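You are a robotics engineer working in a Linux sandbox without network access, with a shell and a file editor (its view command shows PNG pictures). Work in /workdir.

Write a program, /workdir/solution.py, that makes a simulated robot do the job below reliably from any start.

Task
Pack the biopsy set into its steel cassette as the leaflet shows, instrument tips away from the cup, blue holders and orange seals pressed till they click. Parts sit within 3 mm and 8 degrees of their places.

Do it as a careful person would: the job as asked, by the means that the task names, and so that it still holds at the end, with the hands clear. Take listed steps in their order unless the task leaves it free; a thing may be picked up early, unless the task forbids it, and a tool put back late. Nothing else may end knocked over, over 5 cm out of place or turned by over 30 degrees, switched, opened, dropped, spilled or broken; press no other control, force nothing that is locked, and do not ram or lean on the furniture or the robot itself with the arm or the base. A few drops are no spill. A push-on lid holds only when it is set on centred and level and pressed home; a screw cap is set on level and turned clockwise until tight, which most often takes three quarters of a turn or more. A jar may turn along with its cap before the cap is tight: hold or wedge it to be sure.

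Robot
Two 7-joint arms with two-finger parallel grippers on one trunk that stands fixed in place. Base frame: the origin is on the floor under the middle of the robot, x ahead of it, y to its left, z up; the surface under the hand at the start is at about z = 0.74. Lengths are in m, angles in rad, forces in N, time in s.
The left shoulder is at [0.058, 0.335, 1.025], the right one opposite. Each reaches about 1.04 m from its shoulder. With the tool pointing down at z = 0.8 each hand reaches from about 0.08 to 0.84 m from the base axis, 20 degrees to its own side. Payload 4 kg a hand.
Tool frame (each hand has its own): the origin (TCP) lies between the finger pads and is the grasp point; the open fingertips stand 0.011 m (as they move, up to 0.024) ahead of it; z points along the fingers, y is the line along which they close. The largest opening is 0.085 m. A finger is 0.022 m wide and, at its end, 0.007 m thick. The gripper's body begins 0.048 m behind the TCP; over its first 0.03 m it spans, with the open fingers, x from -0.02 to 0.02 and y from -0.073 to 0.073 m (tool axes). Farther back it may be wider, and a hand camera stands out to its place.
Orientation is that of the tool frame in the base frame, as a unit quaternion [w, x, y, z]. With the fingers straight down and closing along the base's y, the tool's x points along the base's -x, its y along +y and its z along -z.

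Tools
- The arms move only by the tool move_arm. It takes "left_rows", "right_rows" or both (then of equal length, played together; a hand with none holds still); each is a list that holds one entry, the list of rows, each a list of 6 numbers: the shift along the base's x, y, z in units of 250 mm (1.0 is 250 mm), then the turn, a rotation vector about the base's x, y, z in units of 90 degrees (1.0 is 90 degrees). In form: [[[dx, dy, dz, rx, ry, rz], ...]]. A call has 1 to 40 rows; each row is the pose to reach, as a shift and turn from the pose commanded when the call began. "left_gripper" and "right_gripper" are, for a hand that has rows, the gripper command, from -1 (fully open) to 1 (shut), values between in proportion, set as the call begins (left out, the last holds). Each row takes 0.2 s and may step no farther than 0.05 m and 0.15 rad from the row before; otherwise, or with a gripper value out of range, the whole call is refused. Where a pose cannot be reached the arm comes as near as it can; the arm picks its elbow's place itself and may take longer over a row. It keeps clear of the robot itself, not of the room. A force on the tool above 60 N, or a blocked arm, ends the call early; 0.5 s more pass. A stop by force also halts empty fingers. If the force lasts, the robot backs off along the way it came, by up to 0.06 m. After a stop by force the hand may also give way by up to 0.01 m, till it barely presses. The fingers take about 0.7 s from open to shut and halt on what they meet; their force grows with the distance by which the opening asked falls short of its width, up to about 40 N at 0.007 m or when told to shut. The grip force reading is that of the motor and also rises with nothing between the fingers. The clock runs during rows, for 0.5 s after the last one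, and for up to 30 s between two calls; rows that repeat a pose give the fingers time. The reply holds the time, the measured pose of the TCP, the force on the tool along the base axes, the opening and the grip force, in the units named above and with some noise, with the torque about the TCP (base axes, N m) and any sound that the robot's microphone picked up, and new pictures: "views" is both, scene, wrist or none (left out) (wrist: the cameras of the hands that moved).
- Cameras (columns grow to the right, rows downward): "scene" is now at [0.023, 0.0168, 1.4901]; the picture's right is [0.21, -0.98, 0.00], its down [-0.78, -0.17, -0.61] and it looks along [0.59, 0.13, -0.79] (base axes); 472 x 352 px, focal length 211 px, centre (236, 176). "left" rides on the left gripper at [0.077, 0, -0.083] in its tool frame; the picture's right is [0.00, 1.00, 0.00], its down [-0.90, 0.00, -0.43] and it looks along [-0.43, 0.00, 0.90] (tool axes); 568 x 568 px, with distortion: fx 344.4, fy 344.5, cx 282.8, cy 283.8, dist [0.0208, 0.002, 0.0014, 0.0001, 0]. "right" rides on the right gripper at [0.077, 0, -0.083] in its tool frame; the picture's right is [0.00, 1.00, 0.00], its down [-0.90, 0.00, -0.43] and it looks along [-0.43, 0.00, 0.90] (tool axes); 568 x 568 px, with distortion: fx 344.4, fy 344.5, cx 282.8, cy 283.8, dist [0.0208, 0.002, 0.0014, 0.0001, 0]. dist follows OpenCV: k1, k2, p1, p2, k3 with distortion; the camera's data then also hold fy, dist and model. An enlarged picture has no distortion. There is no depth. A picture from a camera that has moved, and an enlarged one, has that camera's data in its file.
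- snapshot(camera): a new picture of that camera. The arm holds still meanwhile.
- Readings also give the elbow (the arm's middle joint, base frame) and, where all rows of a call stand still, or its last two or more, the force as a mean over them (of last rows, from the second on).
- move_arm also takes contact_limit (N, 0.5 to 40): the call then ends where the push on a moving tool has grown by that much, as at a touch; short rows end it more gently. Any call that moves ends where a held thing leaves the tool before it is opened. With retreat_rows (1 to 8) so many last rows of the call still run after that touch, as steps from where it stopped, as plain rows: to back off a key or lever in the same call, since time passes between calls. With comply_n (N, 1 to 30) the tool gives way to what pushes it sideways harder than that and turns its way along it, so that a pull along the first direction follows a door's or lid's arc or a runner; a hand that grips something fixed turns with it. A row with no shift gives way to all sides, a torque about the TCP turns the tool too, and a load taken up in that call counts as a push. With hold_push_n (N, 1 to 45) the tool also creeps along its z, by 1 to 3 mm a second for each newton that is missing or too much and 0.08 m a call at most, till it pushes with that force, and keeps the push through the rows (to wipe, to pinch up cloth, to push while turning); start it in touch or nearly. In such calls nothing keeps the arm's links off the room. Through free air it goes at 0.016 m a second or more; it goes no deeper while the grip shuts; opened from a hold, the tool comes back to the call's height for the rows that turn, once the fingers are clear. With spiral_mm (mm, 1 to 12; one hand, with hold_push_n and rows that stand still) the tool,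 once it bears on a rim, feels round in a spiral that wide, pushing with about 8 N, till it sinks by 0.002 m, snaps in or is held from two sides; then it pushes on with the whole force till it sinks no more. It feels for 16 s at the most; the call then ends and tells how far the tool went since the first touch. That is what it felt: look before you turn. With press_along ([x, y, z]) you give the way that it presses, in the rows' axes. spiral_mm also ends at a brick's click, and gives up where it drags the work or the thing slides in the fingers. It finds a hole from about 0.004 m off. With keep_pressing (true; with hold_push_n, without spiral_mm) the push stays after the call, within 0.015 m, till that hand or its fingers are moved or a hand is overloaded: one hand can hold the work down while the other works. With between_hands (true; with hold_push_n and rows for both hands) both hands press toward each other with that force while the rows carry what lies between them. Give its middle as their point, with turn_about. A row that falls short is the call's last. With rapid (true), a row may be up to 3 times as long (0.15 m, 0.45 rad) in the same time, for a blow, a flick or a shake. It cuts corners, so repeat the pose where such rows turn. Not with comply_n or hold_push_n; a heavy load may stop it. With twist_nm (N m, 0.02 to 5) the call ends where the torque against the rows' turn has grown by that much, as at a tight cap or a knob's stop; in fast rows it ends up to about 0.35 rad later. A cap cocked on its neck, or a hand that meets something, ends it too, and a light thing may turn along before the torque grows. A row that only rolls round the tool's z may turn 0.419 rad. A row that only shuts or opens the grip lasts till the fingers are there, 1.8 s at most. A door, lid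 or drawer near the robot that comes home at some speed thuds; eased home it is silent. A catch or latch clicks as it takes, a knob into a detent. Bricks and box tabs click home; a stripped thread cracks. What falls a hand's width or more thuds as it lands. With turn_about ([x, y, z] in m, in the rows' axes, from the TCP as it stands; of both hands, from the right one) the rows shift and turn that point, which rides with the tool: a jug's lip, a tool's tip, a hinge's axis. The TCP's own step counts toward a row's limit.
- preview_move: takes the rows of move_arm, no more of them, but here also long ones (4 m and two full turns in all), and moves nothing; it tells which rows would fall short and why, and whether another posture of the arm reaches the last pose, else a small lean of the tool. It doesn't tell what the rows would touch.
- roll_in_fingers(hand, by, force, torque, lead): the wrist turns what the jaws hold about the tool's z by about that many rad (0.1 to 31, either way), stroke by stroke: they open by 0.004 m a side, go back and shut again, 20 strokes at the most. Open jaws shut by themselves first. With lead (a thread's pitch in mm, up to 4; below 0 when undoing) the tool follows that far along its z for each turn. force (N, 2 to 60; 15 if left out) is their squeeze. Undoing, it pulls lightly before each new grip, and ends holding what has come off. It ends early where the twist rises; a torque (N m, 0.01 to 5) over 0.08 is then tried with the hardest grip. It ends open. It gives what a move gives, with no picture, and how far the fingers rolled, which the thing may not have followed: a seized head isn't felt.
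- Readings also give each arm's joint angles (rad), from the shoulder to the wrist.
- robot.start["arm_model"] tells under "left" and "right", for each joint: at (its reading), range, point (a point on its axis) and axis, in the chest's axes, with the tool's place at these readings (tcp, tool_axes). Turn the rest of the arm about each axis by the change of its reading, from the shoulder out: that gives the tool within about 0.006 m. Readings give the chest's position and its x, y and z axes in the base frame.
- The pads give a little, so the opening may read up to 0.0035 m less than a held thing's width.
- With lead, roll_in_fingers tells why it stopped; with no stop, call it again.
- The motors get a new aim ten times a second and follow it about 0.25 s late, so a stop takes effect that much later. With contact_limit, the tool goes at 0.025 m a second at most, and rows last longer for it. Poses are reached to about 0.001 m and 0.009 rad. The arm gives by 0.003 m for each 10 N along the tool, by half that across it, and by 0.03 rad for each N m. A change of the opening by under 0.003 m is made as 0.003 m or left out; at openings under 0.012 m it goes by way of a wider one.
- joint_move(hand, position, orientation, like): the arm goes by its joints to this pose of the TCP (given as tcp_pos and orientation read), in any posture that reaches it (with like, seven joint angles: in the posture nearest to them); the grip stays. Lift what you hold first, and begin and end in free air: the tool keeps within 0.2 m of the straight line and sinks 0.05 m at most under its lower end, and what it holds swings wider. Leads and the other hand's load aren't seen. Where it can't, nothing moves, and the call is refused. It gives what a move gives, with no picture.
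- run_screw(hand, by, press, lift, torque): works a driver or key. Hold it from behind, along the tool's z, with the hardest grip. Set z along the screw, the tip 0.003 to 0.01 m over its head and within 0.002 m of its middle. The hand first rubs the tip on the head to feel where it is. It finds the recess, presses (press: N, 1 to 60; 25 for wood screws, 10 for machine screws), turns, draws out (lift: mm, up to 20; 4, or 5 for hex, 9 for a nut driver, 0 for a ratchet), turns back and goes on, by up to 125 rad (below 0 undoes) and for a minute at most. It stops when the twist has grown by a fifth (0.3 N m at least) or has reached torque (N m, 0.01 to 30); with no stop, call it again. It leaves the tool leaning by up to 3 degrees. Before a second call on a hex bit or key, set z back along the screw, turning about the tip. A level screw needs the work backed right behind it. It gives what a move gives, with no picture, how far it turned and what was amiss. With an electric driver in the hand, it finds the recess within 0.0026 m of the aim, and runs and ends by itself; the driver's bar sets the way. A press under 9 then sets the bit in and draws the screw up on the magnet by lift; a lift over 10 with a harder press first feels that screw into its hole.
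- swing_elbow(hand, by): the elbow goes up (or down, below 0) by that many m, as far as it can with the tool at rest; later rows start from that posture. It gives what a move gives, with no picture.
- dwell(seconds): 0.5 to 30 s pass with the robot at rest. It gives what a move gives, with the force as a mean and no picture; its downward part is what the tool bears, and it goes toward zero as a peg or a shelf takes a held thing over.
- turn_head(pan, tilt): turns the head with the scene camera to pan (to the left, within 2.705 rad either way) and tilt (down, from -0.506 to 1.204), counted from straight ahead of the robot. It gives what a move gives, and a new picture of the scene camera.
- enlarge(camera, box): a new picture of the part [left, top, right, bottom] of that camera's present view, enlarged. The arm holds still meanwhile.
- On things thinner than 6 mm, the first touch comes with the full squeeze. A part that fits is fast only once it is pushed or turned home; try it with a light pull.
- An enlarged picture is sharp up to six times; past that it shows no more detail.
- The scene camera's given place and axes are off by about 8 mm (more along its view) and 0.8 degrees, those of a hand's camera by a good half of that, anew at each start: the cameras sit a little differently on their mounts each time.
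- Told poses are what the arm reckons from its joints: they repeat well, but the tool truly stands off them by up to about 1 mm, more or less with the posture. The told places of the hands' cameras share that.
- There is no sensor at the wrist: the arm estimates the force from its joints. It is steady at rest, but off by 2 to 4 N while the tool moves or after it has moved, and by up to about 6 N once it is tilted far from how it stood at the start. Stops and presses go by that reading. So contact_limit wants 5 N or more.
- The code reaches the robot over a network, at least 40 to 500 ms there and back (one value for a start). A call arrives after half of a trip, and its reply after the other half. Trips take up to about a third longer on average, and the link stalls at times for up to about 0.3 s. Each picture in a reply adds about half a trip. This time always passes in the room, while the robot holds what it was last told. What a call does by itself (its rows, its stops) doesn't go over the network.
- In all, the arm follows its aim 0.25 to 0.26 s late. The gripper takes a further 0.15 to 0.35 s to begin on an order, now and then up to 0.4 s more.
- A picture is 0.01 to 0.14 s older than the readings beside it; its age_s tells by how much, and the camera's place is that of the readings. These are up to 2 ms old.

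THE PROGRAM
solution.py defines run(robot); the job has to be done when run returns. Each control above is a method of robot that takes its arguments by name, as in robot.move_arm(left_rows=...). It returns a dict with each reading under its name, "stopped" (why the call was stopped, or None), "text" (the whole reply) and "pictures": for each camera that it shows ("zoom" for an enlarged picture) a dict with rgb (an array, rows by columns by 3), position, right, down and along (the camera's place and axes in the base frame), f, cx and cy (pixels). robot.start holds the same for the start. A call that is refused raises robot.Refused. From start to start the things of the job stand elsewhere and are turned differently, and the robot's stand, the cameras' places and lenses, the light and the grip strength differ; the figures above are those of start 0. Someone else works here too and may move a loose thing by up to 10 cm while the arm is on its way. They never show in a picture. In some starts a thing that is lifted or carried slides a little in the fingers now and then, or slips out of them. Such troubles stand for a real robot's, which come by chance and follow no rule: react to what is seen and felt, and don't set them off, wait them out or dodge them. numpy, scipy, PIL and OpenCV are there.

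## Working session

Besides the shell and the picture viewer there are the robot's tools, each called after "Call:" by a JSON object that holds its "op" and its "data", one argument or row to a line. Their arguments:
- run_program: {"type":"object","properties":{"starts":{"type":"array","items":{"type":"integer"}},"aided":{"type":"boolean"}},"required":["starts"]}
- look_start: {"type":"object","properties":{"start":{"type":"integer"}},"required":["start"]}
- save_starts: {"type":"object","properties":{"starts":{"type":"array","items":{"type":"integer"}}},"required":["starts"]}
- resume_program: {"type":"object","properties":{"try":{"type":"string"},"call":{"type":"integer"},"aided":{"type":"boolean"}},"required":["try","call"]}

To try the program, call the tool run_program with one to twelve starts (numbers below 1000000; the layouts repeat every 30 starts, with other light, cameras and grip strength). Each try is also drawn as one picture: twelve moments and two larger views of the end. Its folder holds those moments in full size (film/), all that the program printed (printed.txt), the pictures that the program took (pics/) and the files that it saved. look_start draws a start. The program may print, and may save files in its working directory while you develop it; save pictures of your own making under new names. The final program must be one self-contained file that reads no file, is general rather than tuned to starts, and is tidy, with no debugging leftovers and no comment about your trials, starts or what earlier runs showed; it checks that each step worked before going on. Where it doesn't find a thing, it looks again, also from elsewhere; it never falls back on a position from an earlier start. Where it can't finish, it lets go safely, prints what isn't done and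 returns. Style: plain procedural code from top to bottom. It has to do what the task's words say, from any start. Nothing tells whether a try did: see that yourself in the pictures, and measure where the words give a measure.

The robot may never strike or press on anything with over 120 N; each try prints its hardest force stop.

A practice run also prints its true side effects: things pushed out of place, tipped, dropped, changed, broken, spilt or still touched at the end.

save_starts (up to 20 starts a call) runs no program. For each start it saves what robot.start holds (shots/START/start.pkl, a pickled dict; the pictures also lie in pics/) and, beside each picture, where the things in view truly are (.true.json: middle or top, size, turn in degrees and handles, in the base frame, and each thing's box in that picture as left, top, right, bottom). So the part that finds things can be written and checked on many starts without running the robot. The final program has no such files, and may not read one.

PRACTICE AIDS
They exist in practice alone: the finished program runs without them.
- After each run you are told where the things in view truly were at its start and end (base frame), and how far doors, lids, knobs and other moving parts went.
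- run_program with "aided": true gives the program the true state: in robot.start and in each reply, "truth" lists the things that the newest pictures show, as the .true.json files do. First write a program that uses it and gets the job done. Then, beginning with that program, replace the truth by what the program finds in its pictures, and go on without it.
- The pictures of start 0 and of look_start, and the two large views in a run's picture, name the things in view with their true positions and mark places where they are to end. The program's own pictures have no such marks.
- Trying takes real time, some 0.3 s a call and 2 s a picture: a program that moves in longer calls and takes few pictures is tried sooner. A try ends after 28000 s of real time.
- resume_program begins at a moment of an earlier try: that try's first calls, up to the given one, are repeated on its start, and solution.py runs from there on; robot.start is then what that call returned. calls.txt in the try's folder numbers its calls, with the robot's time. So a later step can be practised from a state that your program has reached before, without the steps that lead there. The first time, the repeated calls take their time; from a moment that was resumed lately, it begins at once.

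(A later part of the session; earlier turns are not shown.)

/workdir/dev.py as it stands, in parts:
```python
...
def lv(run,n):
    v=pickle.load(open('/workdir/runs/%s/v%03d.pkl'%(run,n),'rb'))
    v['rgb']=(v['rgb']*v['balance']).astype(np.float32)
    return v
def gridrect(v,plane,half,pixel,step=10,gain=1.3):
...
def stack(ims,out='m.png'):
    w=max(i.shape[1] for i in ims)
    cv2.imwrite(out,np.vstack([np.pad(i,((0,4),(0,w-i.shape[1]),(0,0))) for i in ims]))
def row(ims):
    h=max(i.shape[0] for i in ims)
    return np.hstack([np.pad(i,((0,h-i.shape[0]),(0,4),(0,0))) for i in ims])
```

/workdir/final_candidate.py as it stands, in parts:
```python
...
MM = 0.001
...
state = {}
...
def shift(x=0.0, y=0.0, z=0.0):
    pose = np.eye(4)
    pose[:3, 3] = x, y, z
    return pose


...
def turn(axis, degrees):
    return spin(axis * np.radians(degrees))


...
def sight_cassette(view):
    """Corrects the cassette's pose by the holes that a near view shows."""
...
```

Call:
{"op": "run_program", "data": {
  "starts": [125,126,127,128,129,130,131,132,133,134,135,136],
  "aided": false
}}

```text
start 125: the program ran to its end; ended at 1147 s after 724 calls; force stops 0; side effects: none; picture: runs/028_start125/film.png
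truly, at the start (base frame, m): ball probe middle [0.568, 0.154, 0.765], turned 180.0 degrees; blunt obturator middle [0.568, 0.222, 0.765], turned 180.0 degrees; tissue tamper middle [0.568, 0.12, 0.765], turned 180.0 degrees; depth gauge middle [0.567, 0.189, 0.765], turned -180.0 degrees; white guide bush middle [0.69, -0.337, 0.762], turned -84.0 degrees; black guide bush middle [0.66, -0.315, 0.762], turned -90.0 degrees; pink guide bush middle [0.669, -0.397, 0.754], turned 132.0 degrees; small steel cup middle [0.555, -0.423, 0.754], turned -179.0 degrees; steam indicator vial middle [0.451, -0.183, 0.756], turned -163.0 degrees; cassette lid middle [0.552, -0.05, 0.766], turned -90.0 degrees; notched silicone bar middle [0.628, 0.343, 0.746], turned -17.0 degrees; notched silicone bar middle [0.833, 0.28, 0.746], turned 102.0 degrees; silicone guide block middle [0.745, -0.305, 0.755], turned -90.0 degrees; tamper seal middle [0.692, -0.438, 0.748], turned -162.0 degrees; tamper seal middle [0.473, -0.357, 0.748], turned 148.0 degrees; biopsy set board middle [0.635, -0.05, 0.755], turned -90.0 degrees
truly, at the end (base frame, m): ball probe middle [0.671, -0.007, 0.769], turned -90.0 degrees; blunt obturator middle [0.7, -0.006, 0.769], turned -90.0 degrees; tissue tamper middle [0.73, -0.006, 0.769], turned -90.0 degrees; depth gauge middle [0.761, -0.007, 0.769], turned -90.0 degrees; white guide bush middle [0.666, -0.136, 0.771], turned -65.0 degrees; black guide bush middle [0.691, -0.137, 0.771], turned -75.0 degrees; pink guide bush middle [0.716, -0.136, 0.771], turned 146.0 degrees; small steel cup middle [0.757, -0.125, 0.766], turned 150.0 degrees; steam indicator vial middle [0.695, -0.101, 0.768], turned -134.0 degrees; cassette lid middle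 [0.715, -0.051, 0.798], turned -90.0 degrees; notched silicone bar middle [0.715, -0.057, 0.764], turned 90.0 degrees; notched silicone bar middle [0.715, 0.027, 0.764], turned -90.0 degrees; silicone guide block middle [0.691, -0.137, 0.76], turned -90.0 degrees; tamper seal middle [0.715, -0.181, 0.8], turned -106.0 degrees
The set is packed and sealed.

start 126: the program ran to its end; ended at 1343 s after 767 calls; force stops 0; side effects: none; picture: runs/028_start126/film.png
truly, at the start (base frame, m): ball probe middle [0.468, 0.104, 0.765], turned 180.0 degrees; blunt obturator middle [0.468, 0.172, 0.765], turned 180.0 degrees; tissue tamper middle [0.468, 0.07, 0.765], turned 180.0 degrees; depth gauge middle [0.467, 0.139, 0.765], turned -180.0 degrees; white guide bush middle [0.56, -0.325, 0.762], turned -90.0 degrees; black guide bush middle [0.56, -0.365, 0.762], turned -90.0 degrees; pink guide bush middle [0.668, -0.459, 0.754], turned -77.0 degrees; small steel cup middle [0.443, -0.499, 0.754], turned -86.0 degrees; steam indicator vial middle [0.716, -0.221, 0.756], turned -80.0 degrees; cassette lid middle [0.452, -0.1, 0.766], turned -90.0 degrees; notched silicone bar middle [0.659, 0.107, 0.754], turned -51.0 degrees; notched silicone bar middle [0.426, 0.284, 0.746], turned 26.0 degrees; silicone guide block middle [0.645, -0.355, 0.755], turned -90.0 degrees; tamper seal middle [0.342, -0.371, 0.749], turned -94.0 degrees; tamper seal middle [0.588, -0.469, 0.748], turned -125.0 degrees; biopsy set board middle [0.535, -0.1, 0.755], turned -90.0 degrees
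truly, at the end (base frame, m): ball probe middle [0.571, -0.057, 0.769], turned -90.0 degrees; blunt obturator middle [0.601, -0.057, 0.769], turned -91.0 degrees; tissue tamper middle [0.63, -0.056, 0.769], turned -90.0 degrees; depth gauge middle [0.66, -0.056, 0.769], turned -90.0 degrees; white guide bush middle [0.566, -0.186, 0.771], turned -113.0 degrees; black guide bush middle [0.591, -0.186, 0.772], turned -98.0 degrees; pink guide bush middle [0.616, -0.186, 0.771], turned -53.0 degrees; small steel cup middle [0.657, -0.174, 0.766], turned -144.0 degrees; steam indicator vial middle [0.595, -0.15, 0.768], turned -93.0 degrees; cassette lid middle [0.615, -0.1, 0.798], turned -90.0 degrees; notched silicone bar middle [0.615, -0.106, 0.764], turned 90.0 degrees; notched silicone bar middle [0.615, -0.022, 0.764], turned 90.0 degrees; silicone guide block middle [0.59, -0.186, 0.76], turned -90.0 degrees; tamper seal middle [0.614, -0.23, 0.8], turned -161.0 degrees
Mishap with the yellow obturator: it slipped out of the fingers
Mishap with the lid: it slipped out of the fingers
The set is packed and sealed.

start 127: the program ran to its end; ended at 1082 s after 674 calls; force stops 0; side effects: none; picture: runs/028_start127/film.png
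truly, at the start (base frame, m): ball probe middle [0.568, 0.304, 0.765], turned 180.0 degrees; blunt obturator middle [0.568, 0.372, 0.765], turned 180.0 degrees; tissue tamper middle [0.568, 0.27, 0.765], turned 180.0 degrees; depth gauge middle [0.567, 0.339, 0.765], turned -180.0 degrees; pink guide bush middle [0.897, -0.194, 0.754], turned -115.0 degrees; small steel cup middle [0.789, -0.245, 0.754], turned 119.0 degrees; steam indicator vial middle [0.693, -0.294, 0.756], turned -24.0 degrees; cassette lid middle [0.552, 0.1, 0.766], turned -90.0 degrees; notched silicone bar middle [0.72, 0.418, 0.751], turned 90.0 degrees; notched silicone bar middle [0.725, 0.3, 0.759], turned -90.0 degrees; silicone guide block middle [0.745, -0.155, 0.755], turned -90.0 degrees; tamper seal middle [0.71, -0.12, 0.756], turned 83.0 degrees; biopsy set board middle [0.635, 0.1, 0.755], turned -90.0 degrees
truly, at the end (base frame, m): ball probe middle [0.671, 0.144, 0.769], turned -90.0 degrees; blunt obturator middle [0.701, 0.143, 0.769], turned -90.0 degrees; tissue tamper middle [0.731, 0.143, 0.769], turned -90.0 degrees; depth gauge middle [0.761, 0.143, 0.769], turned -90.0 degrees; white guide bush middle [0.666, 0.014, 0.771], turned -114.0 degrees; pink guide bush middle [0.715, 0.014, 0.772], turned -115.0 degrees; small steel cup middle [0.757, 0.026, 0.766], turned 134.0 degrees; steam indicator vial middle [0.695, 0.051, 0.768], turned 23.0 degrees; cassette lid middle [0.715, 0.1, 0.798], turned -90.0 degrees; notched silicone bar middle [0.715, 0.094, 0.764], turned -91.0 degrees; notched silicone bar middle [0.715, 0.178, 0.764], turned -90.0 degrees; silicone guide block middle [0.69, 0.014, 0.76], turned -90.0 degrees; tamper seal middle [0.714, -0.03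, 0.8], turned -142.0 degrees; tamper seal middle [0.716, 0.23, 0.8], turned 68.0 degrees
The set is packed and sealed.

start 128: the program ran to its end; ended at 1286 s after 737 calls; force stops 0; side effects: none; picture: runs/028_start128/film.png
truly, at the start (base frame, m): ball probe middle [0.568, 0.204, 0.765], turned 180.0 degrees; blunt obturator middle [0.568, 0.272, 0.765], turned 180.0 degrees; tissue tamper middle [0.568, 0.17, 0.765], turned 180.0 degrees; depth gauge middle [0.567, 0.239, 0.765], turned -180.0 degrees; white guide bush middle [0.66, -0.225, 0.762], turned -90.0 degrees; black guide bush middle [0.677, -0.286, 0.762], turned 125.0 degrees; pink guide bush middle [0.499, -0.32, 0.754], turned -31.0 degrees; small steel cup middle [0.709, -0.388, 0.754], turned 168.0 degrees; steam indicator vial middle [0.833, -0.303, 0.756], turned -50.0 degrees; cassette lid middle [0.552, 0.0, 0.766], turned -90.0 degrees; notched silicone bar middle [0.751, 0.213, 0.754], turned -107.0 degrees; notched silicone bar middle [0.711, 0.37, 0.746], turned 25.0 degrees; silicone guide block middle [0.739, -0.231, 0.755], turned -94.0 degrees; tamper seal middle [0.447, -0.132, 0.748], turned 15.0 degrees; tamper seal middle [0.499, -0.277, 0.756], turned -155.0 degrees; biopsy set board middle [0.635, 0.0, 0.755], turned -90.0 degrees
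truly, at the end (base frame, m): ball probe middle [0.671, 0.043, 0.769], turned -90.0 degrees; blunt obturator middle [0.7, 0.044, 0.769], turned -90.0 degrees; tissue tamper middle [0.73, 0.045, 0.769], turned -90.0 degrees; depth gauge middle [0.761, 0.044, 0.769], turned -90.0 degrees; white guide bush middle [0.666, -0.085, 0.771], turned -113.0 degrees; pink guide bush middle [0.715, -0.086, 0.771], turned 37.0 degrees; small steel cup middle [0.757, -0.074, 0.766], turned -179.0 degrees; steam indicator vial middle [0.695, -0.05, 0.768], turned -36.0 degrees; cassette lid middle [0.715, 0.0, 0.798], turned -90.0 degrees; notched silicone bar middle [0.715, -0.006, 0.764], turned 90.0 degrees; notched silicone bar middle [0.715, 0.078, 0.764], turned 90.0 degrees; silicone guide block middle [0.69, -0.086, 0.76], turned -90.0 degrees; tamper seal middle [0.714, -0.13, 0.8], turned -12.0 degrees
The set is packed and sealed.

start 129: the program ran to its end; ended at 1193 s after 774 calls; force stops 0; side effects: none; picture: runs/028_start129/film.png
truly, at the start (base frame, m): ball probe middle [0.568, 0.154, 0.765], turned 180.0 degrees; blunt obturator middle [0.568, 0.222, 0.765], turned 180.0 degrees; tissue tamper middle [0.568, 0.12, 0.765], turned 180.0 degrees; depth gauge middle [0.567, 0.189, 0.765], turned -180.0 degrees; white guide bush middle [0.66, -0.275, 0.762], turned -90.0 degrees; black guide bush middle [0.71, -0.358, 0.746], turned 179.0 degrees; pink guide bush middle [0.721, -0.253, 0.762], turned -134.0 degrees; small steel cup middle [0.635, -0.377, 0.754], turned 14.0 degrees; steam indicator vial middle [0.59, -0.318, 0.764], turned 150.0 degrees; cassette lid middle [0.552, -0.05, 0.766], turned -90.0 degrees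; notched silicone bar middle [0.716, 0.231, 0.754], turned 99.0 degrees; notched silicone bar middle [0.517, 0.333, 0.746], turned 37.0 degrees; silicone guide block middle [0.745, -0.305, 0.755], turned -90.0 degrees; tamper seal middle [0.769, -0.4, 0.748], turned 2.0 degrees; tamper seal middle [0.927, -0.269, 0.748], turned -123.0 degrees; biopsy set board middle [0.635, -0.05, 0.755], turned -90.0 degrees
truly, at the end (base frame, m): ball probe middle [0.67, -0.006, 0.769], turned -90.0 degrees; blunt obturator middle [0.701, -0.006, 0.769], turned -90.0 degrees; tissue tamper middle [0.729, -0.007, 0.769], turned -90.0 degrees; depth gauge middle [0.761, -0.006, 0.769], turned -90.0 degrees; white guide bush middle [0.665, -0.135, 0.771], turned -90.0 degrees; black guide bush middle [0.691, -0.136, 0.771], turned 39.0 degrees; pink guide bush middle [0.715, -0.136, 0.771], turned -118.0 degrees; small steel cup middle [0.757, -0.124, 0.766], turned -1.0 degrees; steam indicator vial middle [0.695, -0.1, 0.768], turned 120.0 degrees; cassette lid middle [0.715, -0.05, 0.798], turned -90.0 degrees; notched silicone bar middle [0.715, 0.028, 0.764], turned -90.0 degrees; notched silicone bar middle [0.715, -0.056, 0.764], turned 90.0 degrees; silicone guide block middle [0.69, -0.136, 0.76], turned -90.0 degrees; tamper seal middle [0.714, -0.18, 0.8], turned -81.0 degrees
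The set is packed and sealed.

start 130: the program ran to its end; ended at 1581 s after 861 calls; force stops 0; side effects: none; picture: runs/028_start130/film.png
truly, at the start (base frame, m): ball probe middle [0.568, 0.154, 0.765], turned 180.0 degrees; blunt obturator middle [0.568, 0.222, 0.765], turned 180.0 degrees; tissue tamper middle [0.568, 0.12, 0.765], turned 180.0 degrees; depth gauge middle [0.567, 0.189, 0.765], turned -180.0 degrees; white guide bush middle [0.67, -0.357, 0.746], turned 172.0 degrees; pink guide bush middle [0.449, -0.098, 0.754], turned -158.0 degrees; small steel cup middle [0.554, -0.385, 0.754], turned -64.0 degrees; steam indicator vial middle [0.5, -0.375, 0.756], turned -141.0 degrees; cassette lid middle [0.552, -0.05, 0.766], turned -90.0 degrees; notched silicone bar middle [0.794, 0.212, 0.754], turned -54.0 degrees; notched silicone bar middle [0.632, 0.283, 0.746], turned 104.0 degrees; silicone guide block middle [0.722, -0.273, 0.755], turned -36.0 degrees; tamper seal middle [0.785, -0.23, 0.756], turned 170.0 degrees; tamper seal middle [0.432, -0.209, 0.748], turned 27.0 degrees; biopsy set board middle [0.635, -0.05, 0.755], turned -90.0 degrees; instrument cassette middle [0.715, -0.05, 0.775], turned -90.0 degrees
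truly, at the end (base frame, m): ball probe middle [0.67, -0.007, 0.769], turned -90.0 degrees; blunt obturator middle [0.701, -0.007, 0.769], turned -90.0 degrees; tissue tamper middle [0.731, -0.007, 0.769], turned -90.0 degrees; depth gauge middle [0.761, -0.007, 0.769], turned -90.0 degrees; white guide bush middle [0.668, -0.136, 0.771], turned 25.0 degrees; black guide bush middle [0.692, -0.136, 0.771], turned 128.0 degrees; pink guide bush middle [0.718, -0.136, 0.771], turned 127.0 degrees; small steel cup middle [0.758, -0.124, 0.766], turned 11.0 degrees; steam indicator vial middle [0.696, -0.1, 0.768], turned 176.0 degrees; cassette lid middle [0.716, -0.05, 0.798], turned -90.0 degrees; notched silicone bar middle [0.716, 0.028, 0.764], turned 90.0 degrees; notched silicone bar middle [0.716, -0.056, 0.764], turned 90.0 degrees; silicone guide block middle [0.692, -0.136, 0.76], turned -90.0 degrees; tamper seal middle [0.716, -0.18, 0.8], turned -158.0 degrees
Mishap with the cup: the fingers missed it
The set is packed and sealed.

start 131: the program ran to its end; ended at 1364 s after 747 calls; force stops 0; side effects: none; picture: runs/028_start131/film.png
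truly, at the start (base frame, m): ball probe middle [0.518, 0.204, 0.765], turned 180.0 degrees; blunt obturator middle [0.518, 0.272, 0.765], turned 180.0 degrees; tissue tamper middle [0.518, 0.17, 0.765], turned 180.0 degrees; depth gauge middle [0.517, 0.239, 0.765], turned -180.0 degrees; white guide bush middle [0.699, -0.296, 0.754], turned -116.0 degrees; black guide bush middle [0.655, -0.307, 0.746], turned -13.0 degrees; pink guide bush middle [0.705, -0.171, 0.762], turned -41.0 degrees; small steel cup middle [0.581, -0.271, 0.762], turned -2.0 degrees; steam indicator vial middle [0.48, -0.323, 0.756], turned 107.0 degrees; cassette lid middle [0.502, 0.0, 0.766], turned -90.0 degrees; notched silicone bar middle [0.576, 0.394, 0.746], turned 118.0 degrees; notched silicone bar middle [0.393, 0.131, 0.746], turned -2.0 degrees; silicone guide block middle [0.695, -0.255, 0.755], turned -90.0 degrees; tamper seal middle [0.663, -0.33, 0.748], turned 91.0 degrees; tamper seal middle [0.792, -0.224, 0.748], turned -4.0 degrees; biopsy set board middle [0.585, 0.0, 0.755], turned -90.0 degrees
truly, at the end (base frame, m): ball probe middle [0.62, 0.044, 0.769], turned -90.0 degrees; blunt obturator middle [0.65, 0.043, 0.769], turned -90.0 degrees; tissue tamper middle [0.68, 0.044, 0.769], turned -90.0 degrees; depth gauge middle [0.709, 0.044, 0.769], turned -90.0 degrees; white guide bush middle [0.616, -0.086, 0.771], turned -114.0 degrees; black guide bush middle [0.641, -0.086, 0.771], turned -5.0 degrees; pink guide bush middle [0.666, -0.086, 0.771], turned -50.0 degrees; small steel cup middle [0.707, -0.074, 0.766], turned -47.0 degrees; steam indicator vial middle [0.645, -0.05, 0.768], turned 48.0 degrees; cassette lid middle [0.665, 0.0, 0.798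], turned -90.0 degrees; notched silicone bar middle [0.665, 0.078, 0.764], turned 90.0 degrees; notched silicone bar middle [0.665, -0.006, 0.764], turned 90.0 degrees; silicone guide block middle [0.641, -0.086, 0.76], turned -90.0 degrees; tamper seal middle [0.665, -0.13, 0.8], turned 105.0 degrees
The set is packed and sealed.

start 132: the program ran to its end; ended at 1279 s after 690 calls; force stops 0; side effects: none; picture: runs/028_start132/film.png
truly, at the start (base frame, m): ball probe middle [0.517, 0.104, 0.765], turned 180.0 degrees; blunt obturator middle [0.517, 0.172, 0.765], turned -180.0 degrees; tissue tamper middle [0.517, 0.07, 0.765], turned -180.0 degrees; depth gauge middle [0.517, 0.139, 0.765], turned 180.0 degrees; white guide bush middle [0.638, -0.324, 0.762], turned 105.0 degrees; black guide bush middle [0.619, -0.383, 0.762], turned 6.0 degrees; pink guide bush middle [0.398, -0.115, 0.754], turned 41.0 degrees; small steel cup middle [0.696, -0.406, 0.758], turned 116.0 degrees; steam indicator vial middle [0.48, -0.385, 0.764], turned -125.0 degrees; cassette lid middle [0.502, -0.1, 0.766], turned -90.0 degrees; notched silicone bar middle [0.449, 0.254, 0.746], turned 62.0 degrees; notched silicone bar middle [0.704, 0.208, 0.752], turned 90.0 degrees; silicone guide block middle [0.695, -0.355, 0.755], turned -90.0 degrees; tamper seal middle [0.805, -0.392, 0.748], turned -107.0 degrees; tamper seal middle [0.5, -0.43, 0.748], turned -158.0 degrees; biopsy set board middle [0.585, -0.1, 0.755], turned -90.0 degrees
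truly, at the end (base frame, m): ball probe middle [0.62, -0.057, 0.769], turned -90.0 degrees; blunt obturator middle [0.65, -0.056, 0.769], turned -91.0 degrees; tissue tamper middle [0.68, -0.056, 0.769], turned -90.0 degrees; depth gauge middle [0.71, -0.057, 0.769], turned -90.0 degrees; white guide bush middle [0.616, -0.186, 0.771], turned 113.0 degrees; black guide bush middle [0.64, -0.186, 0.771], turned 38.0 degrees; pink guide bush middle [0.665, -0.186, 0.771], turned -53.0 degrees; small steel cup middle [0.707, -0.175, 0.766], turned 150.0 degrees; steam indicator vial middle [0.644, -0.15, 0.768], turned 174.0 degrees; cassette lid middle [0.665, -0.1, 0.798], turned -91.0 degrees; notched silicone bar middle [0.665, -0.106, 0.764], turned 90.0 degrees; notched silicone bar middle [0.666, -0.022, 0.764], turned 89.0 degrees; silicone guide block middle [0.64, -0.186, 0.76], turned -91.0 degrees; tamper seal middle [0.664, -0.23, 0.8], turned -64.0 degrees
The set is packed and sealed.

start 133: the program ran to its end; ended at 1148 s after 685 calls; force stops 0; side effects: none; picture: runs/028_start133/film.png
truly, at the start (base frame, m): ball probe middle [0.568, 0.154, 0.765], turned 180.0 degrees; blunt obturator middle [0.568, 0.222, 0.765], turned 180.0 degrees; tissue tamper middle [0.568, 0.12, 0.765], turned 180.0 degrees; depth gauge middle [0.567, 0.189, 0.765], turned -180.0 degrees; white guide bush middle [0.66, -0.275, 0.762], turned -90.0 degrees; black guide bush middle [0.66, -0.315, 0.762], turned -90.0 degrees; pink guide bush middle [0.503, -0.384, 0.754], turned -177.0 degrees; small steel cup middle [0.467, -0.337, 0.762], turned -90.0 degrees; steam indicator vial middle [0.542, -0.384, 0.756], turned -107.0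 degrees; cassette lid middle [0.552, -0.05, 0.766], turned -90.0 degrees; notched silicone bar middle [0.714, 0.288, 0.746], turned 88.0 degrees; notched silicone bar middle [0.737, 0.163, 0.754], turned -95.0 degrees; silicone guide block middle [0.724, -0.329, 0.755], turned -128.0 degrees; tamper seal middle [0.432, 0.003, 0.748], turned 140.0 degrees; tamper seal middle [0.622, -0.33, 0.756], turned -115.0 degrees; biopsy set board middle [0.635, -0.05, 0.755], turned -90.0 degrees
truly, at the end (base frame, m): ball probe middle [0.67, -0.008, 0.769], turned -90.0 degrees; blunt obturator middle [0.7, -0.007, 0.769], turned -90.0 degrees; tissue tamper middle [0.73, -0.01, 0.769], turned -90.0 degrees; depth gauge middle [0.76, -0.006, 0.769], turned -90.0 degrees; white guide bush middle [0.666, -0.135, 0.771], turned -90.0 degrees; black guide bush middle [0.691, -0.136, 0.771], turned -72.0 degrees; pink guide bush middle [0.716, -0.136, 0.771], turned 129.0 degrees; small steel cup middle [0.757, -0.124, 0.766], turned -150.0 degrees; steam indicator vial middle [0.695, -0.1, 0.768], turned -152.0 degrees; cassette lid middle [0.715, -0.05, 0.798], turned -90.0 degrees; notched silicone bar middle [0.715, 0.028, 0.764], turned -90.0 degrees; notched silicone bar middle [0.715, -0.056, 0.764], turned 90.0 degrees; silicone guide block middle [0.691, -0.136, 0.76], turned -90.0 degrees; tamper seal middle [0.714, -0.18, 0.8], turned 69.0 degrees
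The set is packed and sealed.

start 134: the program ran to its end; ended at 1121 s after 689 calls; force stops 0; side effects: none; picture: runs/028_start134/film.png
truly, at the start (base frame, m): ball probe middle [0.468, 0.254, 0.765], turned 180.0 degrees; blunt obturator middle [0.468, 0.322, 0.765], turned 180.0 degrees; tissue tamper middle [0.468, 0.22, 0.765], turned 180.0 degrees; depth gauge middle [0.467, 0.289, 0.765], turned -180.0 degrees; white guide bush middle [0.579, -0.184, 0.762], turned -122.0 degrees; black guide bush middle [0.56, -0.215, 0.762], turned -90.0 degrees; pink guide bush middle [0.625, -0.299, 0.754], turned -141.0 degrees; small steel cup middle [0.678, -0.301, 0.754], turned -44.0 degrees; steam indicator vial middle [0.561, -0.333, 0.756], turned 92.0 degrees; cassette lid middle [0.452, 0.05, 0.766], turned -90.0 degrees; notched silicone bar middle [0.607, 0.386, 0.75], turned 69.0 degrees; notched silicone bar middle [0.625, 0.25, 0.759], turned -90.0 degrees; silicone guide block middle [0.645, -0.205, 0.755], turned -90.0 degrees; tamper seal middle [0.333, -0.046, 0.748], turned 42.0 degrees; tamper seal middle [0.505, -0.21, 0.756], turned 160.0 degrees; biopsy set board middle [0.535, 0.05, 0.755], turned -90.0 degrees
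truly, at the end (base frame, m): ball probe middle [0.57, 0.092, 0.769], turned -90.0 degrees; blunt obturator middle [0.599, 0.095, 0.769], turned -90.0 degrees; tissue tamper middle [0.629, 0.093, 0.769], turned -90.0 degrees; depth gauge middle [0.659, 0.094, 0.769], turned -90.0 degrees; white guide bush middle [0.565, -0.036, 0.771], turned -139.0 degrees; pink guide bush middle [0.615, -0.036, 0.771], turned -142.0 degrees; small steel cup middle [0.656, -0.024, 0.766], turned -13.0 degrees; steam indicator vial middle [0.594, 0.0, 0.768], turned 78.0 degrees; cassette lid middle [0.614, 0.049, 0.798], turned -90.0 degrees; notched silicone bar middle [0.614, 0.044, 0.764], turned 90.0 degrees; notched silicone bar middle [0.614, 0.128, 0.764], turned -90.0 degrees; silicone guide block middle [0.59, -0.036, 0.76], turned -90.0 degrees; tamper seal middle [0.614, -0.08, 0.8], turned 8.0 degrees
The set is packed and sealed.

start 135: the program ran to its end; ended at 1386 s after 824 calls; force stops 0; side effects: none; picture: runs/028_start135/film.png
truly, at the start (base frame, m): ball probe middle [0.518, 0.204, 0.765], turned 180.0 degrees; blunt obturator middle [0.518, 0.272, 0.765], turned 180.0 degrees; tissue tamper middle [0.518, 0.17, 0.765], turned 180.0 degrees; depth gauge middle [0.517, 0.239, 0.765], turned -180.0 degrees; white guide bush middle [0.713, -0.339, 0.754], turned -69.0 degrees; black guide bush middle [0.674, -0.244, 0.762], turned -149.0 degrees; pink guide bush middle [0.781, -0.212, 0.746], turned -93.0 degrees; small steel cup middle [0.583, -0.383, 0.754], turned -42.0 degrees; steam indicator vial middle [0.485, -0.331, 0.756], turned 98.0 degrees; cassette lid middle [0.502, 0.0, 0.766], turned -90.0 degrees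; notched silicone bar middle [0.707, 0.291, 0.754], turned 79.0 degrees; notched silicone bar middle [0.639, 0.408, 0.746], turned -119.0 degrees; silicone guide block middle [0.723, -0.274, 0.755], turned -17.0 degrees; tamper seal middle [0.427, -0.337, 0.748], turned -145.0 degrees; tamper seal middle [0.631, -0.167, 0.756], turned 58.0 degrees; biopsy set board middle [0.585, 0.0, 0.755], turned -90.0 degrees
truly, at the end (base frame, m): ball probe middle [0.621, 0.044, 0.769], turned -90.0 degrees; blunt obturator middle [0.651, 0.044, 0.769], turned -90.0 degrees; tissue tamper middle [0.681, 0.044, 0.769], turned -90.0 degrees; depth gauge middle [0.711, 0.044, 0.769], turned -90.0 degrees; white guide bush middle [0.616, -0.085, 0.771], turned -68.0 degrees; black guide bush middle [0.64, -0.086, 0.771], turned -142.0 degrees; pink guide bush middle [0.666, -0.086, 0.771], turned 38.0 degrees; small steel cup middle [0.707, -0.074, 0.766], turned -73.0 degrees; steam indicator vial middle [0.645, -0.05, 0.768], turned 36.0 degrees; cassette lid middle [0.666, 0.001, 0.798], turned -90.0 degrees; notched silicone bar middle [0.665, 0.078, 0.764], turned 90.0 degrees; notched silicone bar middle [0.665, -0.006, 0.764], turned 90.0 degrees; silicone guide block middle [0.641, -0.086, 0.76], turned -90.0 degrees; tamper seal middle [0.664, -0.13, 0.8], turned -105.0 degrees
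The set is packed and sealed.

start 136: the program ran to its end; ended at 1151 s after 734 calls; force stops 0; side effects: none; picture: runs/028_start136/film.png
truly, at the start (base frame, m): ball probe middle [0.518, 0.254, 0.765], turned 180.0 degrees; blunt obturator middle [0.518, 0.322, 0.765], turned 180.0 degrees; tissue tamper middle [0.518, 0.22, 0.765], turned 180.0 degrees; depth gauge middle [0.517, 0.289, 0.765], turned -180.0 degrees; white guide bush middle [0.61, -0.175, 0.762], turned -90.0 degrees; black guide bush middle [0.61, -0.215, 0.762], turned -90.0 degrees; pink guide bush middle [0.396, -0.224, 0.754], turned -109.0 degrees; small steel cup middle [0.527, -0.309, 0.754], turned -82.0 degrees; steam indicator vial middle [0.599, -0.277, 0.756], turned 13.0 degrees; cassette lid middle [0.502, 0.05, 0.766], turned -90.0 degrees; notched silicone bar middle [0.736, 0.332, 0.754], turned 85.0 degrees; notched silicone bar middle [0.608, 0.415, 0.746], turned 74.0 degrees; silicone guide block middle [0.695, -0.205, 0.755], turned -90.0 degrees; tamper seal middle [0.803, -0.201, 0.748], turned -63.0 degrees; tamper seal middle [0.802, -0.298, 0.748], turned -28.0 degrees; biopsy set board middle [0.585, 0.05, 0.755], turned -90.0 degrees
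truly, at the end (base frame, m): ball probe middle [0.621, 0.095, 0.769], turned -90.0 degrees; blunt obturator middle [0.65, 0.094, 0.769], turned -90.0 degrees; tissue tamper middle [0.681, 0.094, 0.769], turned -90.0 degrees; depth gauge middle [0.711, 0.094, 0.769], turned -90.0 degrees; white guide bush middle [0.617, -0.036, 0.771], turned -113.0 degrees; black guide bush middle [0.642, -0.036, 0.771], turned -97.0 degrees; pink guide bush middle [0.667, -0.036, 0.771], turned -69.0 degrees; small steel cup middle [0.709, -0.023, 0.766], turned -6.0 degrees; steam indicator vial middle [0.646, 0.0, 0.768], turned 44.0 degrees; cassette lid middle [0.665, 0.05, 0.798], turned -90.0 degrees; notched silicone bar middle [0.666, 0.044, 0.764], turned -90.0 degrees; notched silicone bar middle [0.666, 0.128, 0.764], turned 90.0 degrees; silicone guide block middle [0.642, -0.036, 0.76], turned -90.0 degrees; tamper seal middle [0.666, -0.08, 0.8], turned -16.0 degrees; tamper seal middle [0.666, 0.18, 0.8], turned 22.0 degrees
The set is packed and sealed.
```

```bash
cd /workdir && awk '/STEP green/,/STEP yellow/' runs/028_start133/log.txt | grep -v stock | cut -c1-230; grep -n "CHECK" runs/028_start133/log.txt | cut -c1-200
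```

```text
 451.3    80 STEP green tamper
 456.7    80      r [360.1, -520.6, 1030.2] [1.6, 4.9, -31.5] err [0.1, -0.6, 0.2] F [1.4, 2.1, -0.1] w 0.0853 0.1
 460.6    80      l [441.3, 104.4, 885.4] [-3.4, -12.8, -30.8] err [-0.2, -1.0, -0.2] F [-0.6, 1.6, -0.6] w 0.0853 0.1
 461.9    80     photo 52 left
 463.9    80      l [541.6, 197.5, 885.1] [-1.8, -12.8, -15.9] err [0.2, -0.4, -0.5] F [-0.5, 0.3, 0.6] w 0.0853 0.0
 465.3    80     photo 53 left
 465.3    86 examine green tamper 0.57/0 0.57/1 [560.5, 120.4, 764.8] [-1.1, 90.1, -1.1] 
 465.3    86 settled [560.5, 120.4, 764.8] [-1.1, 90.0, -1.2] 
 465.3    90 plan green tamper 0.17 4 | take right g17 0.1 [557, 116, 785, 14, -8, -1] | seat right g17 0.1 [723, -17, 788, -6, -18, 90]
 479.4    90      l [359.4, 519.3, 1030.0] [-1.4, 4.9, 31.6] err [-0.6, -0.7, 0.0] F [1.0, 0.8, 0.2] w 0.0853 0.0
 484.9    90      r [556.6, 105.5, 828.5] [13.8, -7.8, -1.0] err [-0.6, 0.5, -0.1] F [0.3, 1.1, 0.5] w 0.022 0.0
 486.2    90     photo 54 right
 486.2    91 last look green tamper 0.42 0.37 [0.8, 0.6, -0.0] [-0.0, 0.0, -0.2] 
 487.6    91      r [558.3, 110.2, 806.0] [13.8, -7.8, -1.0] err [0.4, -0.8, -0.2] F [0.9, 1.4, 0.1] w 0.022 0.1
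 488.8    91      r [558.2, 111.4, 806.4] [13.2, -7.8, -1.5] err [0.5, -0.1, 0.1] F [0.2, 1.0, -0.6] w 0.022 0.1
 490.0    91      r [557.7, 111.2, 806.8] [13.7, -8.2, -1.1] err [0.2, -0.0, 0.6] F [0.6, 1.7, -0.8] w 0.022 0.1
 492.5    91      r [557.6, 115.8, 784.3] [13.7, -8.2, -1.1] err [0.1, -0.7, 0.0] F [0.4, 1.9, 0.4] w 0.022 0.0
 493.8    91      r [557.9, 115.9, 784.5] [13.6, -8.2, -1.4] err [0.4, -0.6, 0.2] F [0.3, 0.1, 0.6] w 0.0137 34.6
 495.2    91      r [557.8, 116.7, 815.3] [13.7, -8.3, -1.1] err [0.3, 0.2, 1.0] F [0.3, 0.9, -1.1] w 0.0137 35.0
 500.8    91      r [724.2, -17.8, 810.2] [-5.6, -18.2, 90.2] err [0.8, -0.0, 1.3] F [0.1, 1.3, -0.6] w 0.0137 35.0
 502.1    91     photo 55 right
 502.1    91 in hand green tamper 0.55 [0.4, 0.4, 0.2] [0.1, -0.7, -0.7] 
 503.6    91     photo 56 right
 503.6    91     cassette 67 65 [0.2, -0.04, 0.39, 0.01]
 505.2    91      r [723.9, -18.5, 801.0] [-5.0, -18.8, 90.0] err [0.7, -0.3, 0.6] F [-0.4, 1.3, -0.6] w 0.0137 34.8
 507.3    91      r [723.0, -18.1, 800.9] [-4.7, -18.5, 89.7] err [0.2, -0.0, 0.9] F [-0.3, 0.9, -0.1] w 0.0137 34.2
 509.1    91      r [722.8, -17.4, 788.5] [-5.0, -18.5, 89.7] err [0.0, 0.7, 1.5] F [0.6, 0.8, 3.1] w 0.0137 34.8
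 509.1    91     hop 0 [-0.4, 0.8, 0.1] [-0.2, 0.1, -0.1]
 509.1    91 HOPS 0
 509.1    91 INSERTED green tamper 0.1 clicks 0
 510.4    91      r [722.8, -17.6, 788.7] [-4.7, -18.5, 89.6] err [0.0, -0.2, -0.3] F [1.3, 0.9, 0.7] w 0.0137 34.2
 511.6    91      r [723.1, -17.8, 789.5] [-4.7, -18.5, 89.6] err [0.3, -0.4, 0.5] F [0.4, 1.1, 1.1] w 0.018 0.0
 513.4    91      r [711.5, -17.8, 833.3] [-4.7, -18.5, 89.6] err [0.1, -0.1, 0.3] F [0.6, 1.1, -1.2] w 0.018 0.1
 516.7    91      r [717.8, -90.7, 886.7] [3.4, -17.7, 20.1] err [0.1, 0.5, 0.5] F [-0.1, 1.6, -1.7] w 0.085 0.1
 518.0    91     photo 57 right
 520.1    91      r [614.7, 6.5, 886.2] [4.8, -17.6, 31.0] err [-0.8, 0.3, 0.0] F [0.9, 0.8, 0.2] w 0.085 0.2
 521.4    91     photo 58 right
 521.4    91     cassette 85 83 [-0.12, 0.19, -0.28, -0.02]
 521.4    91     cassette 73 72 [-0.02, -0.07, 0.1, 0.03]
 521.4    91 CHECK green tamper 0.58 [-0.5, 0.7, -0.3] [0.0, -0.6, -0.2] 
 521.4    91 STEP yellow obturator
262: 451.3    80 CHECK purple gauge 0.85 [0.3, 0.3, -0.2] [-0.0, -1.2, 0.2] 
303: 521.4    91 CHECK green tamper 0.58 [-0.5, 0.7, -0.3] [0.0, -0.6, -0.2] 
344: 583.9    96 CHECK yellow obturator 0.77 [0.2, -0.9, -0.4] [0.1, -0.9, 0.0] 
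385: 646.5   102 CHECK red probe 0.69 [0.2, -2.1, -0.8] [-0.1, -1.0, -0.0] 
433: 706.0   108 CHECK white bush 0.91 [1.0, 0.4, -0.4] [-0.4, 2.1, -0.1] 
451: 726.8   108 CHECK white bush 0.90 [0.4, 0.3, -0.5] [0.1, 0.8, -0.2] 
500: 786.8   112 CHECK black bush 0.82 [1.4, 0.3, 0.5] [-1.3, 2.3, -0.0] 
521: 811.0   113 CHECK black bush 0.83 [1.0, -0.0, -0.5] [-0.6, 1.4, -0.1] 
569: 868.3   115 CHECK pink bush 0.88 [1.1, 0.2, -0.1] [-1.3, 2.1, 0.0] 
588: 890.5   116 CHECK pink bush 0.89 [0.1, -0.2, -0.5] [-0.3, -0.6, -0.0] 
628: 936.8   118 CHECK vial 0.79 [0.4, -0.1, -1.1] [-0.4, -0.8, 0.2] 
668: 984.2   120 CHECK cup 0.79 [0.4, -0.1, -0.4] [-0.5, 1.3, 0.1] 
676: 991.1   120 CHECK purple gauge 0.70 [0.5, 0.5, -0.6] [0.3, -1.3, 0.4] 
677: 991.1   121 CHECK green tamper 0.56 [-0.4, -0.6, 0.8] [-0.6, -0.7, -0.2] 
678: 991.1   121 CHECK yellow obturator 0.74 [0.3, -0.9, -0.7] [0.3, 0.9, 0.1] 
679: 991.1   121 CHECK red probe 0.69 [0.1, -2.1, -0.4] [0.1, 0.3, 0.1] 
680: 991.1   121 CHECK vial 0.76 [0.4, -0.2, -1.0] [-1.9, -0.9, 0.0] 
681: 991.1   121 CHECK cup 0.73 [-0.1, 0.6, 1.9] [1.8, 2.4, 0.1] 
719:1034.2   125 CHECK lid 0.80 [0.3, 0.3, 0.0] [-0.1, -0.1, -0.1] 
```

```bash
cd /workdir && for r in runs/028_start*; do echo $r; grep -E "CHECK (purple|green|yellow|red)" $r/log.txt | cut -c14-120; done
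```

```text
runs/028_start125
CHECK purple gauge 0.79 [0.6, -0.0, -0.4] [0.1, 0.2, 0.0] 
CHECK green tamper 0.77 [-0.5, 1.0, -0.3] [0.0, 0.0, -0.1] 
CHECK yellow obturator 0.79 [0.2, 0.9, -0.7] [0.3, 0.8, 0.1] 
CHECK red probe 0.67 [0.3, 0.6, -0.9] [-0.8, 0.3, -0.1] 
CHECK purple gauge 0.71 [0.9, 0.1, -0.6] [0.2, -0.7, 0.1] 
CHECK green tamper 0.72 [-0.4, 0.9, 0.9] [-0.9, -1.0, 0.0] 
CHECK yellow obturator 0.74 [0.3, 0.9, -0.7] [0.4, 0.9, 0.1] 
CHECK red probe 0.65 [0.5, 0.6, -0.9] [-0.4, 1.1, 0.2] 
runs/028_start126
CHECK purple gauge 0.75 [-0.3, 0.9, -0.4] [0.1, -0.4, 0.2] 
CHECK green tamper 0.85 [0.0, 0.5, -0.4] [0.1, -0.8, 0.1] 
CHECK yellow obturator 0.77 [0.3, -0.5, 0.1] [-0.3, -1.5, -0.1] 
CHECK red probe 0.68 [0.4, -0.5, -0.9] [-0.3, 0.8, 0.0] 
CHECK purple gauge 0.67 [-0.2, 0.8, -0.5] [0.4, 1.6, 0.3] 
CHECK green tamper 0.78 [0.1, 0.5, -0.2] [-0.0, -0.8, 0.1] 
CHECK yellow obturator 0.70 [0.4, -0.9, -0.6] [0.5, 0.5, -0.0] 
CHECK red probe 0.62 [0.4, -0.2, -1.2] [-0.2, 0.5, 0.0] 
runs/028_start127
CHECK purple gauge 0.77 [0.5, -0.7, -0.7] [0.4, 0.6, -0.1] 
CHECK green tamper 0.82 [0.6, -0.3, -0.4] [0.3, -0.1, -0.0] 
CHECK yellow obturator 0.75 [0.5, -0.1, -0.6] [0.2, 0.6, -0.0] 
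CHECK red probe 0.79 [0.5, 0.0, -0.1] [0.1, -1.1, -0.0] 
CHECK purple gauge 0.73 [0.8, -0.6, -0.4] [0.0, 0.1, -0.0] 
CHECK green tamper 0.68 [0.6, -0.1, -1.1] [-0.2, -0.3, 0.0] 
CHECK yellow obturator 0.80 [0.7, 0.0, -0.3] [-0.1, -0.5, 0.0] 
CHECK red probe 0.74 [0.7, -0.1, -0.3] [-0.4, 1.1, -0.0] 
runs/028_start128
CHECK purple gauge 0.76 [0.5, 0.4, -0.8] [0.3, 0.4, 0.0] 
CHECK green tamper 0.77 [0.2, 1.7, -0.8] [0.5, -0.6, 0.1] 
CHECK yellow obturator 0.77 [-0.5, 0.0, -0.2] [-0.1, -0.7, 0.1] 
CHECK red probe 0.68 [0.4, -0.8, -1.1] [-0.2, 0.5, 0.1] 
CHECK purple gauge 0.76 [0.7, 0.3, -0.3] [-0.1, -0.2, -0.0] 
CHECK green tamper 0.76 [0.3, 1.6, -0.9] [0.4, -0.7, 0.2] 
CHECK yellow obturator 0.78 [-0.5, 0.0, -0.8] [0.0, -0.7, 0.0] 
CHECK red probe 0.68 [0.6, -0.9, -0.7] [-0.3, 0.2, 0.1] 
runs/028_start129
CHECK purple gauge 0.81 [0.6, 0.5, -0.3] [0.1, -1.0, 0.0] 
CHECK green tamper 0.73 [-0.7, -0.6, -0.3] [0.0, -0.1, 0.0] 
CHECK yellow obturator 0.78 [0.6, 0.1, -0.4] [0.1, -0.5, -0.0] 
CHECK red probe 0.69 [0.2, -0.1, -0.7] [-0.3, -1.6, -0.0] 
CHECK purple gauge 0.71 [0.8, 0.6, -0.5] [0.1, 0.0, 0.1] 
CHECK green tamper 0.68 [-0.6, -0.7, 1.0] [-1.0, -0.8, 0.1] 
CHECK yellow obturator 0.70 [0.7, 0.2, -0.4] [0.1, -0.5, 0.0] 
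CHECK red probe 0.67 [0.1, -0.2, -0.6] [0.3, 1.3, 0.2] 
runs/028_start130
CHECK purple gauge 0.84 [0.5, 0.1, -0.2] [0.0, -0.5, -0.0] 
CHECK green tamper 0.80 [0.5, 0.1, -0.5] [0.4, 0.5, -0.0] 
CHECK yellow obturator 0.86 [0.5, 0.1, -0.3] [0.0, -0.5, 0.1] 
CHECK red probe 0.68 [-0.3, -0.3, -0.8] [-0.4, -0.6, -0.1] 
CHECK purple gauge 0.76 [0.7, 0.2, -0.5] [0.2, -0.5, 0.1] 
CHECK green tamper 0.84 [0.6, 0.0, -0.3] [0.1, -0.6, 0.0] 
CHECK yellow obturator 0.76 [0.6, 0.1, -0.4] [0.2, -0.5, 0.1] 
CHECK red probe 0.75 [-0.4, -0.4, -0.5] [-0.0, 1.0, 0.1] 
runs/028_start131
CHECK purple gauge 0.68 [-0.4, 0.1, -0.2] [-0.1, -1.0, -0.1] 
CHECK green tamper 0.80 [0.4, -0.2, -0.1] [0.0, -0.8, 0.3] 
CHECK yellow obturator 0.82 [0.5, -0.3, -0.1] [-0.1, -1.0, -0.1] 
CHECK red probe 0.61 [0.3, 0.4, -0.7] [0.2, -0.6, -0.0] 
CHECK purple gauge 0.57 [-0.2, -0.0, -0.9] [0.7, 0.9, 0.0] 
CHECK green tamper 0.62 [1.3, -0.2, -1.2] [1.0, 0.6, 0.5] 
CHECK yellow obturator 0.64 [0.6, -0.2, -0.4] [0.0, -0.3, -0.2] 
CHECK red probe 0.58 [0.2, 0.5, -0.7] [0.5, -0.1, 0.2] 
runs/028_start132
CHECK purple gauge 0.73 [-0.3, 0.6, -0.4] [0.0, 0.0, 0.2] 
CHECK green tamper 0.86 [0.1, 0.5, -0.3] [0.1, -0.9, 0.0] 
CHECK yellow obturator 0.79 [0.0, 0.5, -0.0] [-0.0, -0.6, -0.1] 
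CHECK red probe 0.71 [0.1, -0.1, -0.6] [-0.0, -0.7, -0.0] 
CHECK purple gauge 0.70 [-0.4, 0.7, -0.7] [0.1, 1.1, 0.2] 
CHECK green tamper 0.84 [0.1, 0.4, -0.1] [0.2, -0.8, 0.1] 
CHECK yellow obturator 0.71 [0.2, 0.3, -1.1] [1.6, -0.5, 0.2] 
CHECK red probe 0.76 [0.0, -0.3, -0.1] [0.2, 1.3, -0.0] 
runs/028_start133
CHECK purple gauge 0.85 [0.3, 0.3, -0.2] [-0.0, -1.2, 0.2] 
CHECK green tamper 0.58 [-0.5, 0.7, -0.3] [0.0, -0.6, -0.2] 
CHECK yellow obturator 0.77 [0.2, -0.9, -0.4] [0.1, -0.9, 0.0] 
CHECK red probe 0.69 [0.2, -2.1, -0.8] [-0.1, -1.0, -0.0] 
CHECK purple gauge 0.70 [0.5, 0.5, -0.6] [0.3, -1.3, 0.4] 
CHECK green tamper 0.56 [-0.4, -0.6, 0.8] [-0.6, -0.7, -0.2] 
CHECK yellow obturator 0.74 [0.3, -0.9, -0.7] [0.3, 0.9, 0.1] 
CHECK red probe 0.69 [0.1, -2.1, -0.4] [0.1, 0.3, 0.1] 
runs/028_start134
CHECK purple gauge 0.83 [0.3, 0.2, -0.3] [0.1, -0.6, 0.4] 
CHECK green tamper 0.77 [-0.6, -0.2, -0.2] [0.0, -0.2, 0.0] 
CHECK yellow obturator 0.80 [-0.3, 1.1, -0.1] [0.1, 0.5, -0.4] 
CHECK red probe 0.70 [0.7, -1.1, -0.4] [0.1, 0.6, 0.0] 
CHECK purple gauge 0.69 [0.5, 0.2, -0.6] [-0.1, 0.5, 0.4] 
CHECK green tamper 0.67 [-0.7, -0.1, -0.5] [-0.0, -0.8, -0.0] 
CHECK yellow obturator 0.70 [-0.6, 1.3, -0.8] [-0.1, -0.6, 0.1] 
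CHECK red probe 0.70 [0.7, -1.3, -0.3] [-0.4, 0.3, 0.0] 
runs/028_start135
CHECK purple gauge 0.70 [0.4, 0.5, -1.2] [0.7, -0.7, -0.1] 
CHECK green tamper 0.75 [0.4, 0.5, -1.2] [0.9, -0.2, -0.1] 
CHECK yellow obturator 0.74 [0.6, 0.5, -0.4] [0.1, -1.3, -0.0] 
CHECK red probe 0.62 [0.7, 0.2, -0.6] [-0.3, -1.7, -0.0] 
CHECK purple gauge 0.65 [0.9, 0.3, -0.4] [0.3, 1.0, 0.2] 
CHECK green tamper 0.67 [0.9, 0.4, -0.4] [0.1, -0.1, 0.1] 
CHECK yellow obturator 0.64 [0.8, 0.5, -0.1] [0.0, -0.7, 0.1] 
CHECK red probe 0.56 [0.5, 0.3, -0.8] [0.4, 1.0, 0.3] 
runs/028_start136
CHECK purple gauge 0.83 [0.5, 0.1, -0.4] [0.0, -0.8, 0.0] 
CHECK green tamper 0.85 [0.2, 0.2, -0.4] [0.0, -0.9, -0.0] 
CHECK yellow obturator 0.75 [-0.5, -0.2, -0.1] [-0.0, 0.1, -0.1] 
CHECK red probe 0.68 [0.5, 1.4, -0.6] [-0.1, -0.2, 0.3] 
CHECK purple gauge 0.76 [0.7, 0.0, -0.6] [0.0, 0.2, -0.0] 
CHECK green tamper 0.82 [0.2, 0.2, -0.4] [0.0, -0.8, 0.0] 
CHECK yellow obturator 0.80 [-0.6, 0.0, -0.6] [0.1, 0.1, 0.0] 
CHECK red probe 0.75 [0.4, 1.1, -0.3] [-0.4, 1.1, 0.4] 
```

```bash
cd /workdir && awk '/STEP review/,0' runs/028_start133/log.txt | grep -E "photo|STEP" | tr '\n' ' ' | sed 's/  */ /g'; cat > gr1.py <<'E'
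from dev import *
R=sys.argv[1]; ims=[]
for n in map(int,sys.argv[2:]):
    v=lv(R,n); state.update(v['state'])
    sight_cassette(v)
    pl=state['cassette']@shift(0,0.0435,0.017)@turn(Z,90)@turn(X,180)
    im=gridrect(v,pl,(0.075,0.06),0.25*MM,step=10); cv2.putText(im,str(n),(30,50),0,0.7,(0,255,255),2); ims.append(im)
stack([row(ims[i:i+2]) for i in range(0,len(ims),2)])
E
```

```text
 984.2 120 STEP review 987.7 120 photo 114 right 991.1 120 photo 115 right 991.1 121 STEP lid 994.9 121 photo 116 right 998.5 121 photo 117 right 1005.2 124 photo 118 right 1017.3 124 photo 119 right 1018.8 124 photo 120 right 1030.9 124 photo 121 right 1034.2 124 photo 122 right 1034.2 125 STEP seal 1039.4 125 photo 123 right 1042.8 125 photo 124 right 1048.5 126 photo 125 right 1061.3 126 photo 126 right 1062.9 126 photo 127 right 1079.5 126 STEP seal 1090.5 126 photo 128 left 1093.9 126 photo 129 left 1105.7 128 photo 130 right 1120.5 128 photo 131 right 1122.0 128 photo 132 right 
```

```bash
cd /workdir && python3 gr1.py 028_start133 57 58 114 115 121 122
```

```text
    cassette 85 83 [-0.12, 0.19, -0.28, -0.02]
    cassette 74 73 [-0.14, 0.12, -0.17, 0.01]
    cassette 70 68 [0.33, -0.06, 0.17, -0.05]
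    cassette 84 80 [0.37, -0.23, 0.19, -0.01]
    cassette 80 78 [-0.11, 0.31, -0.07, 0.02]
    cassette 66 66 [-0.01, -0.1, -0.03, 0.05]
```

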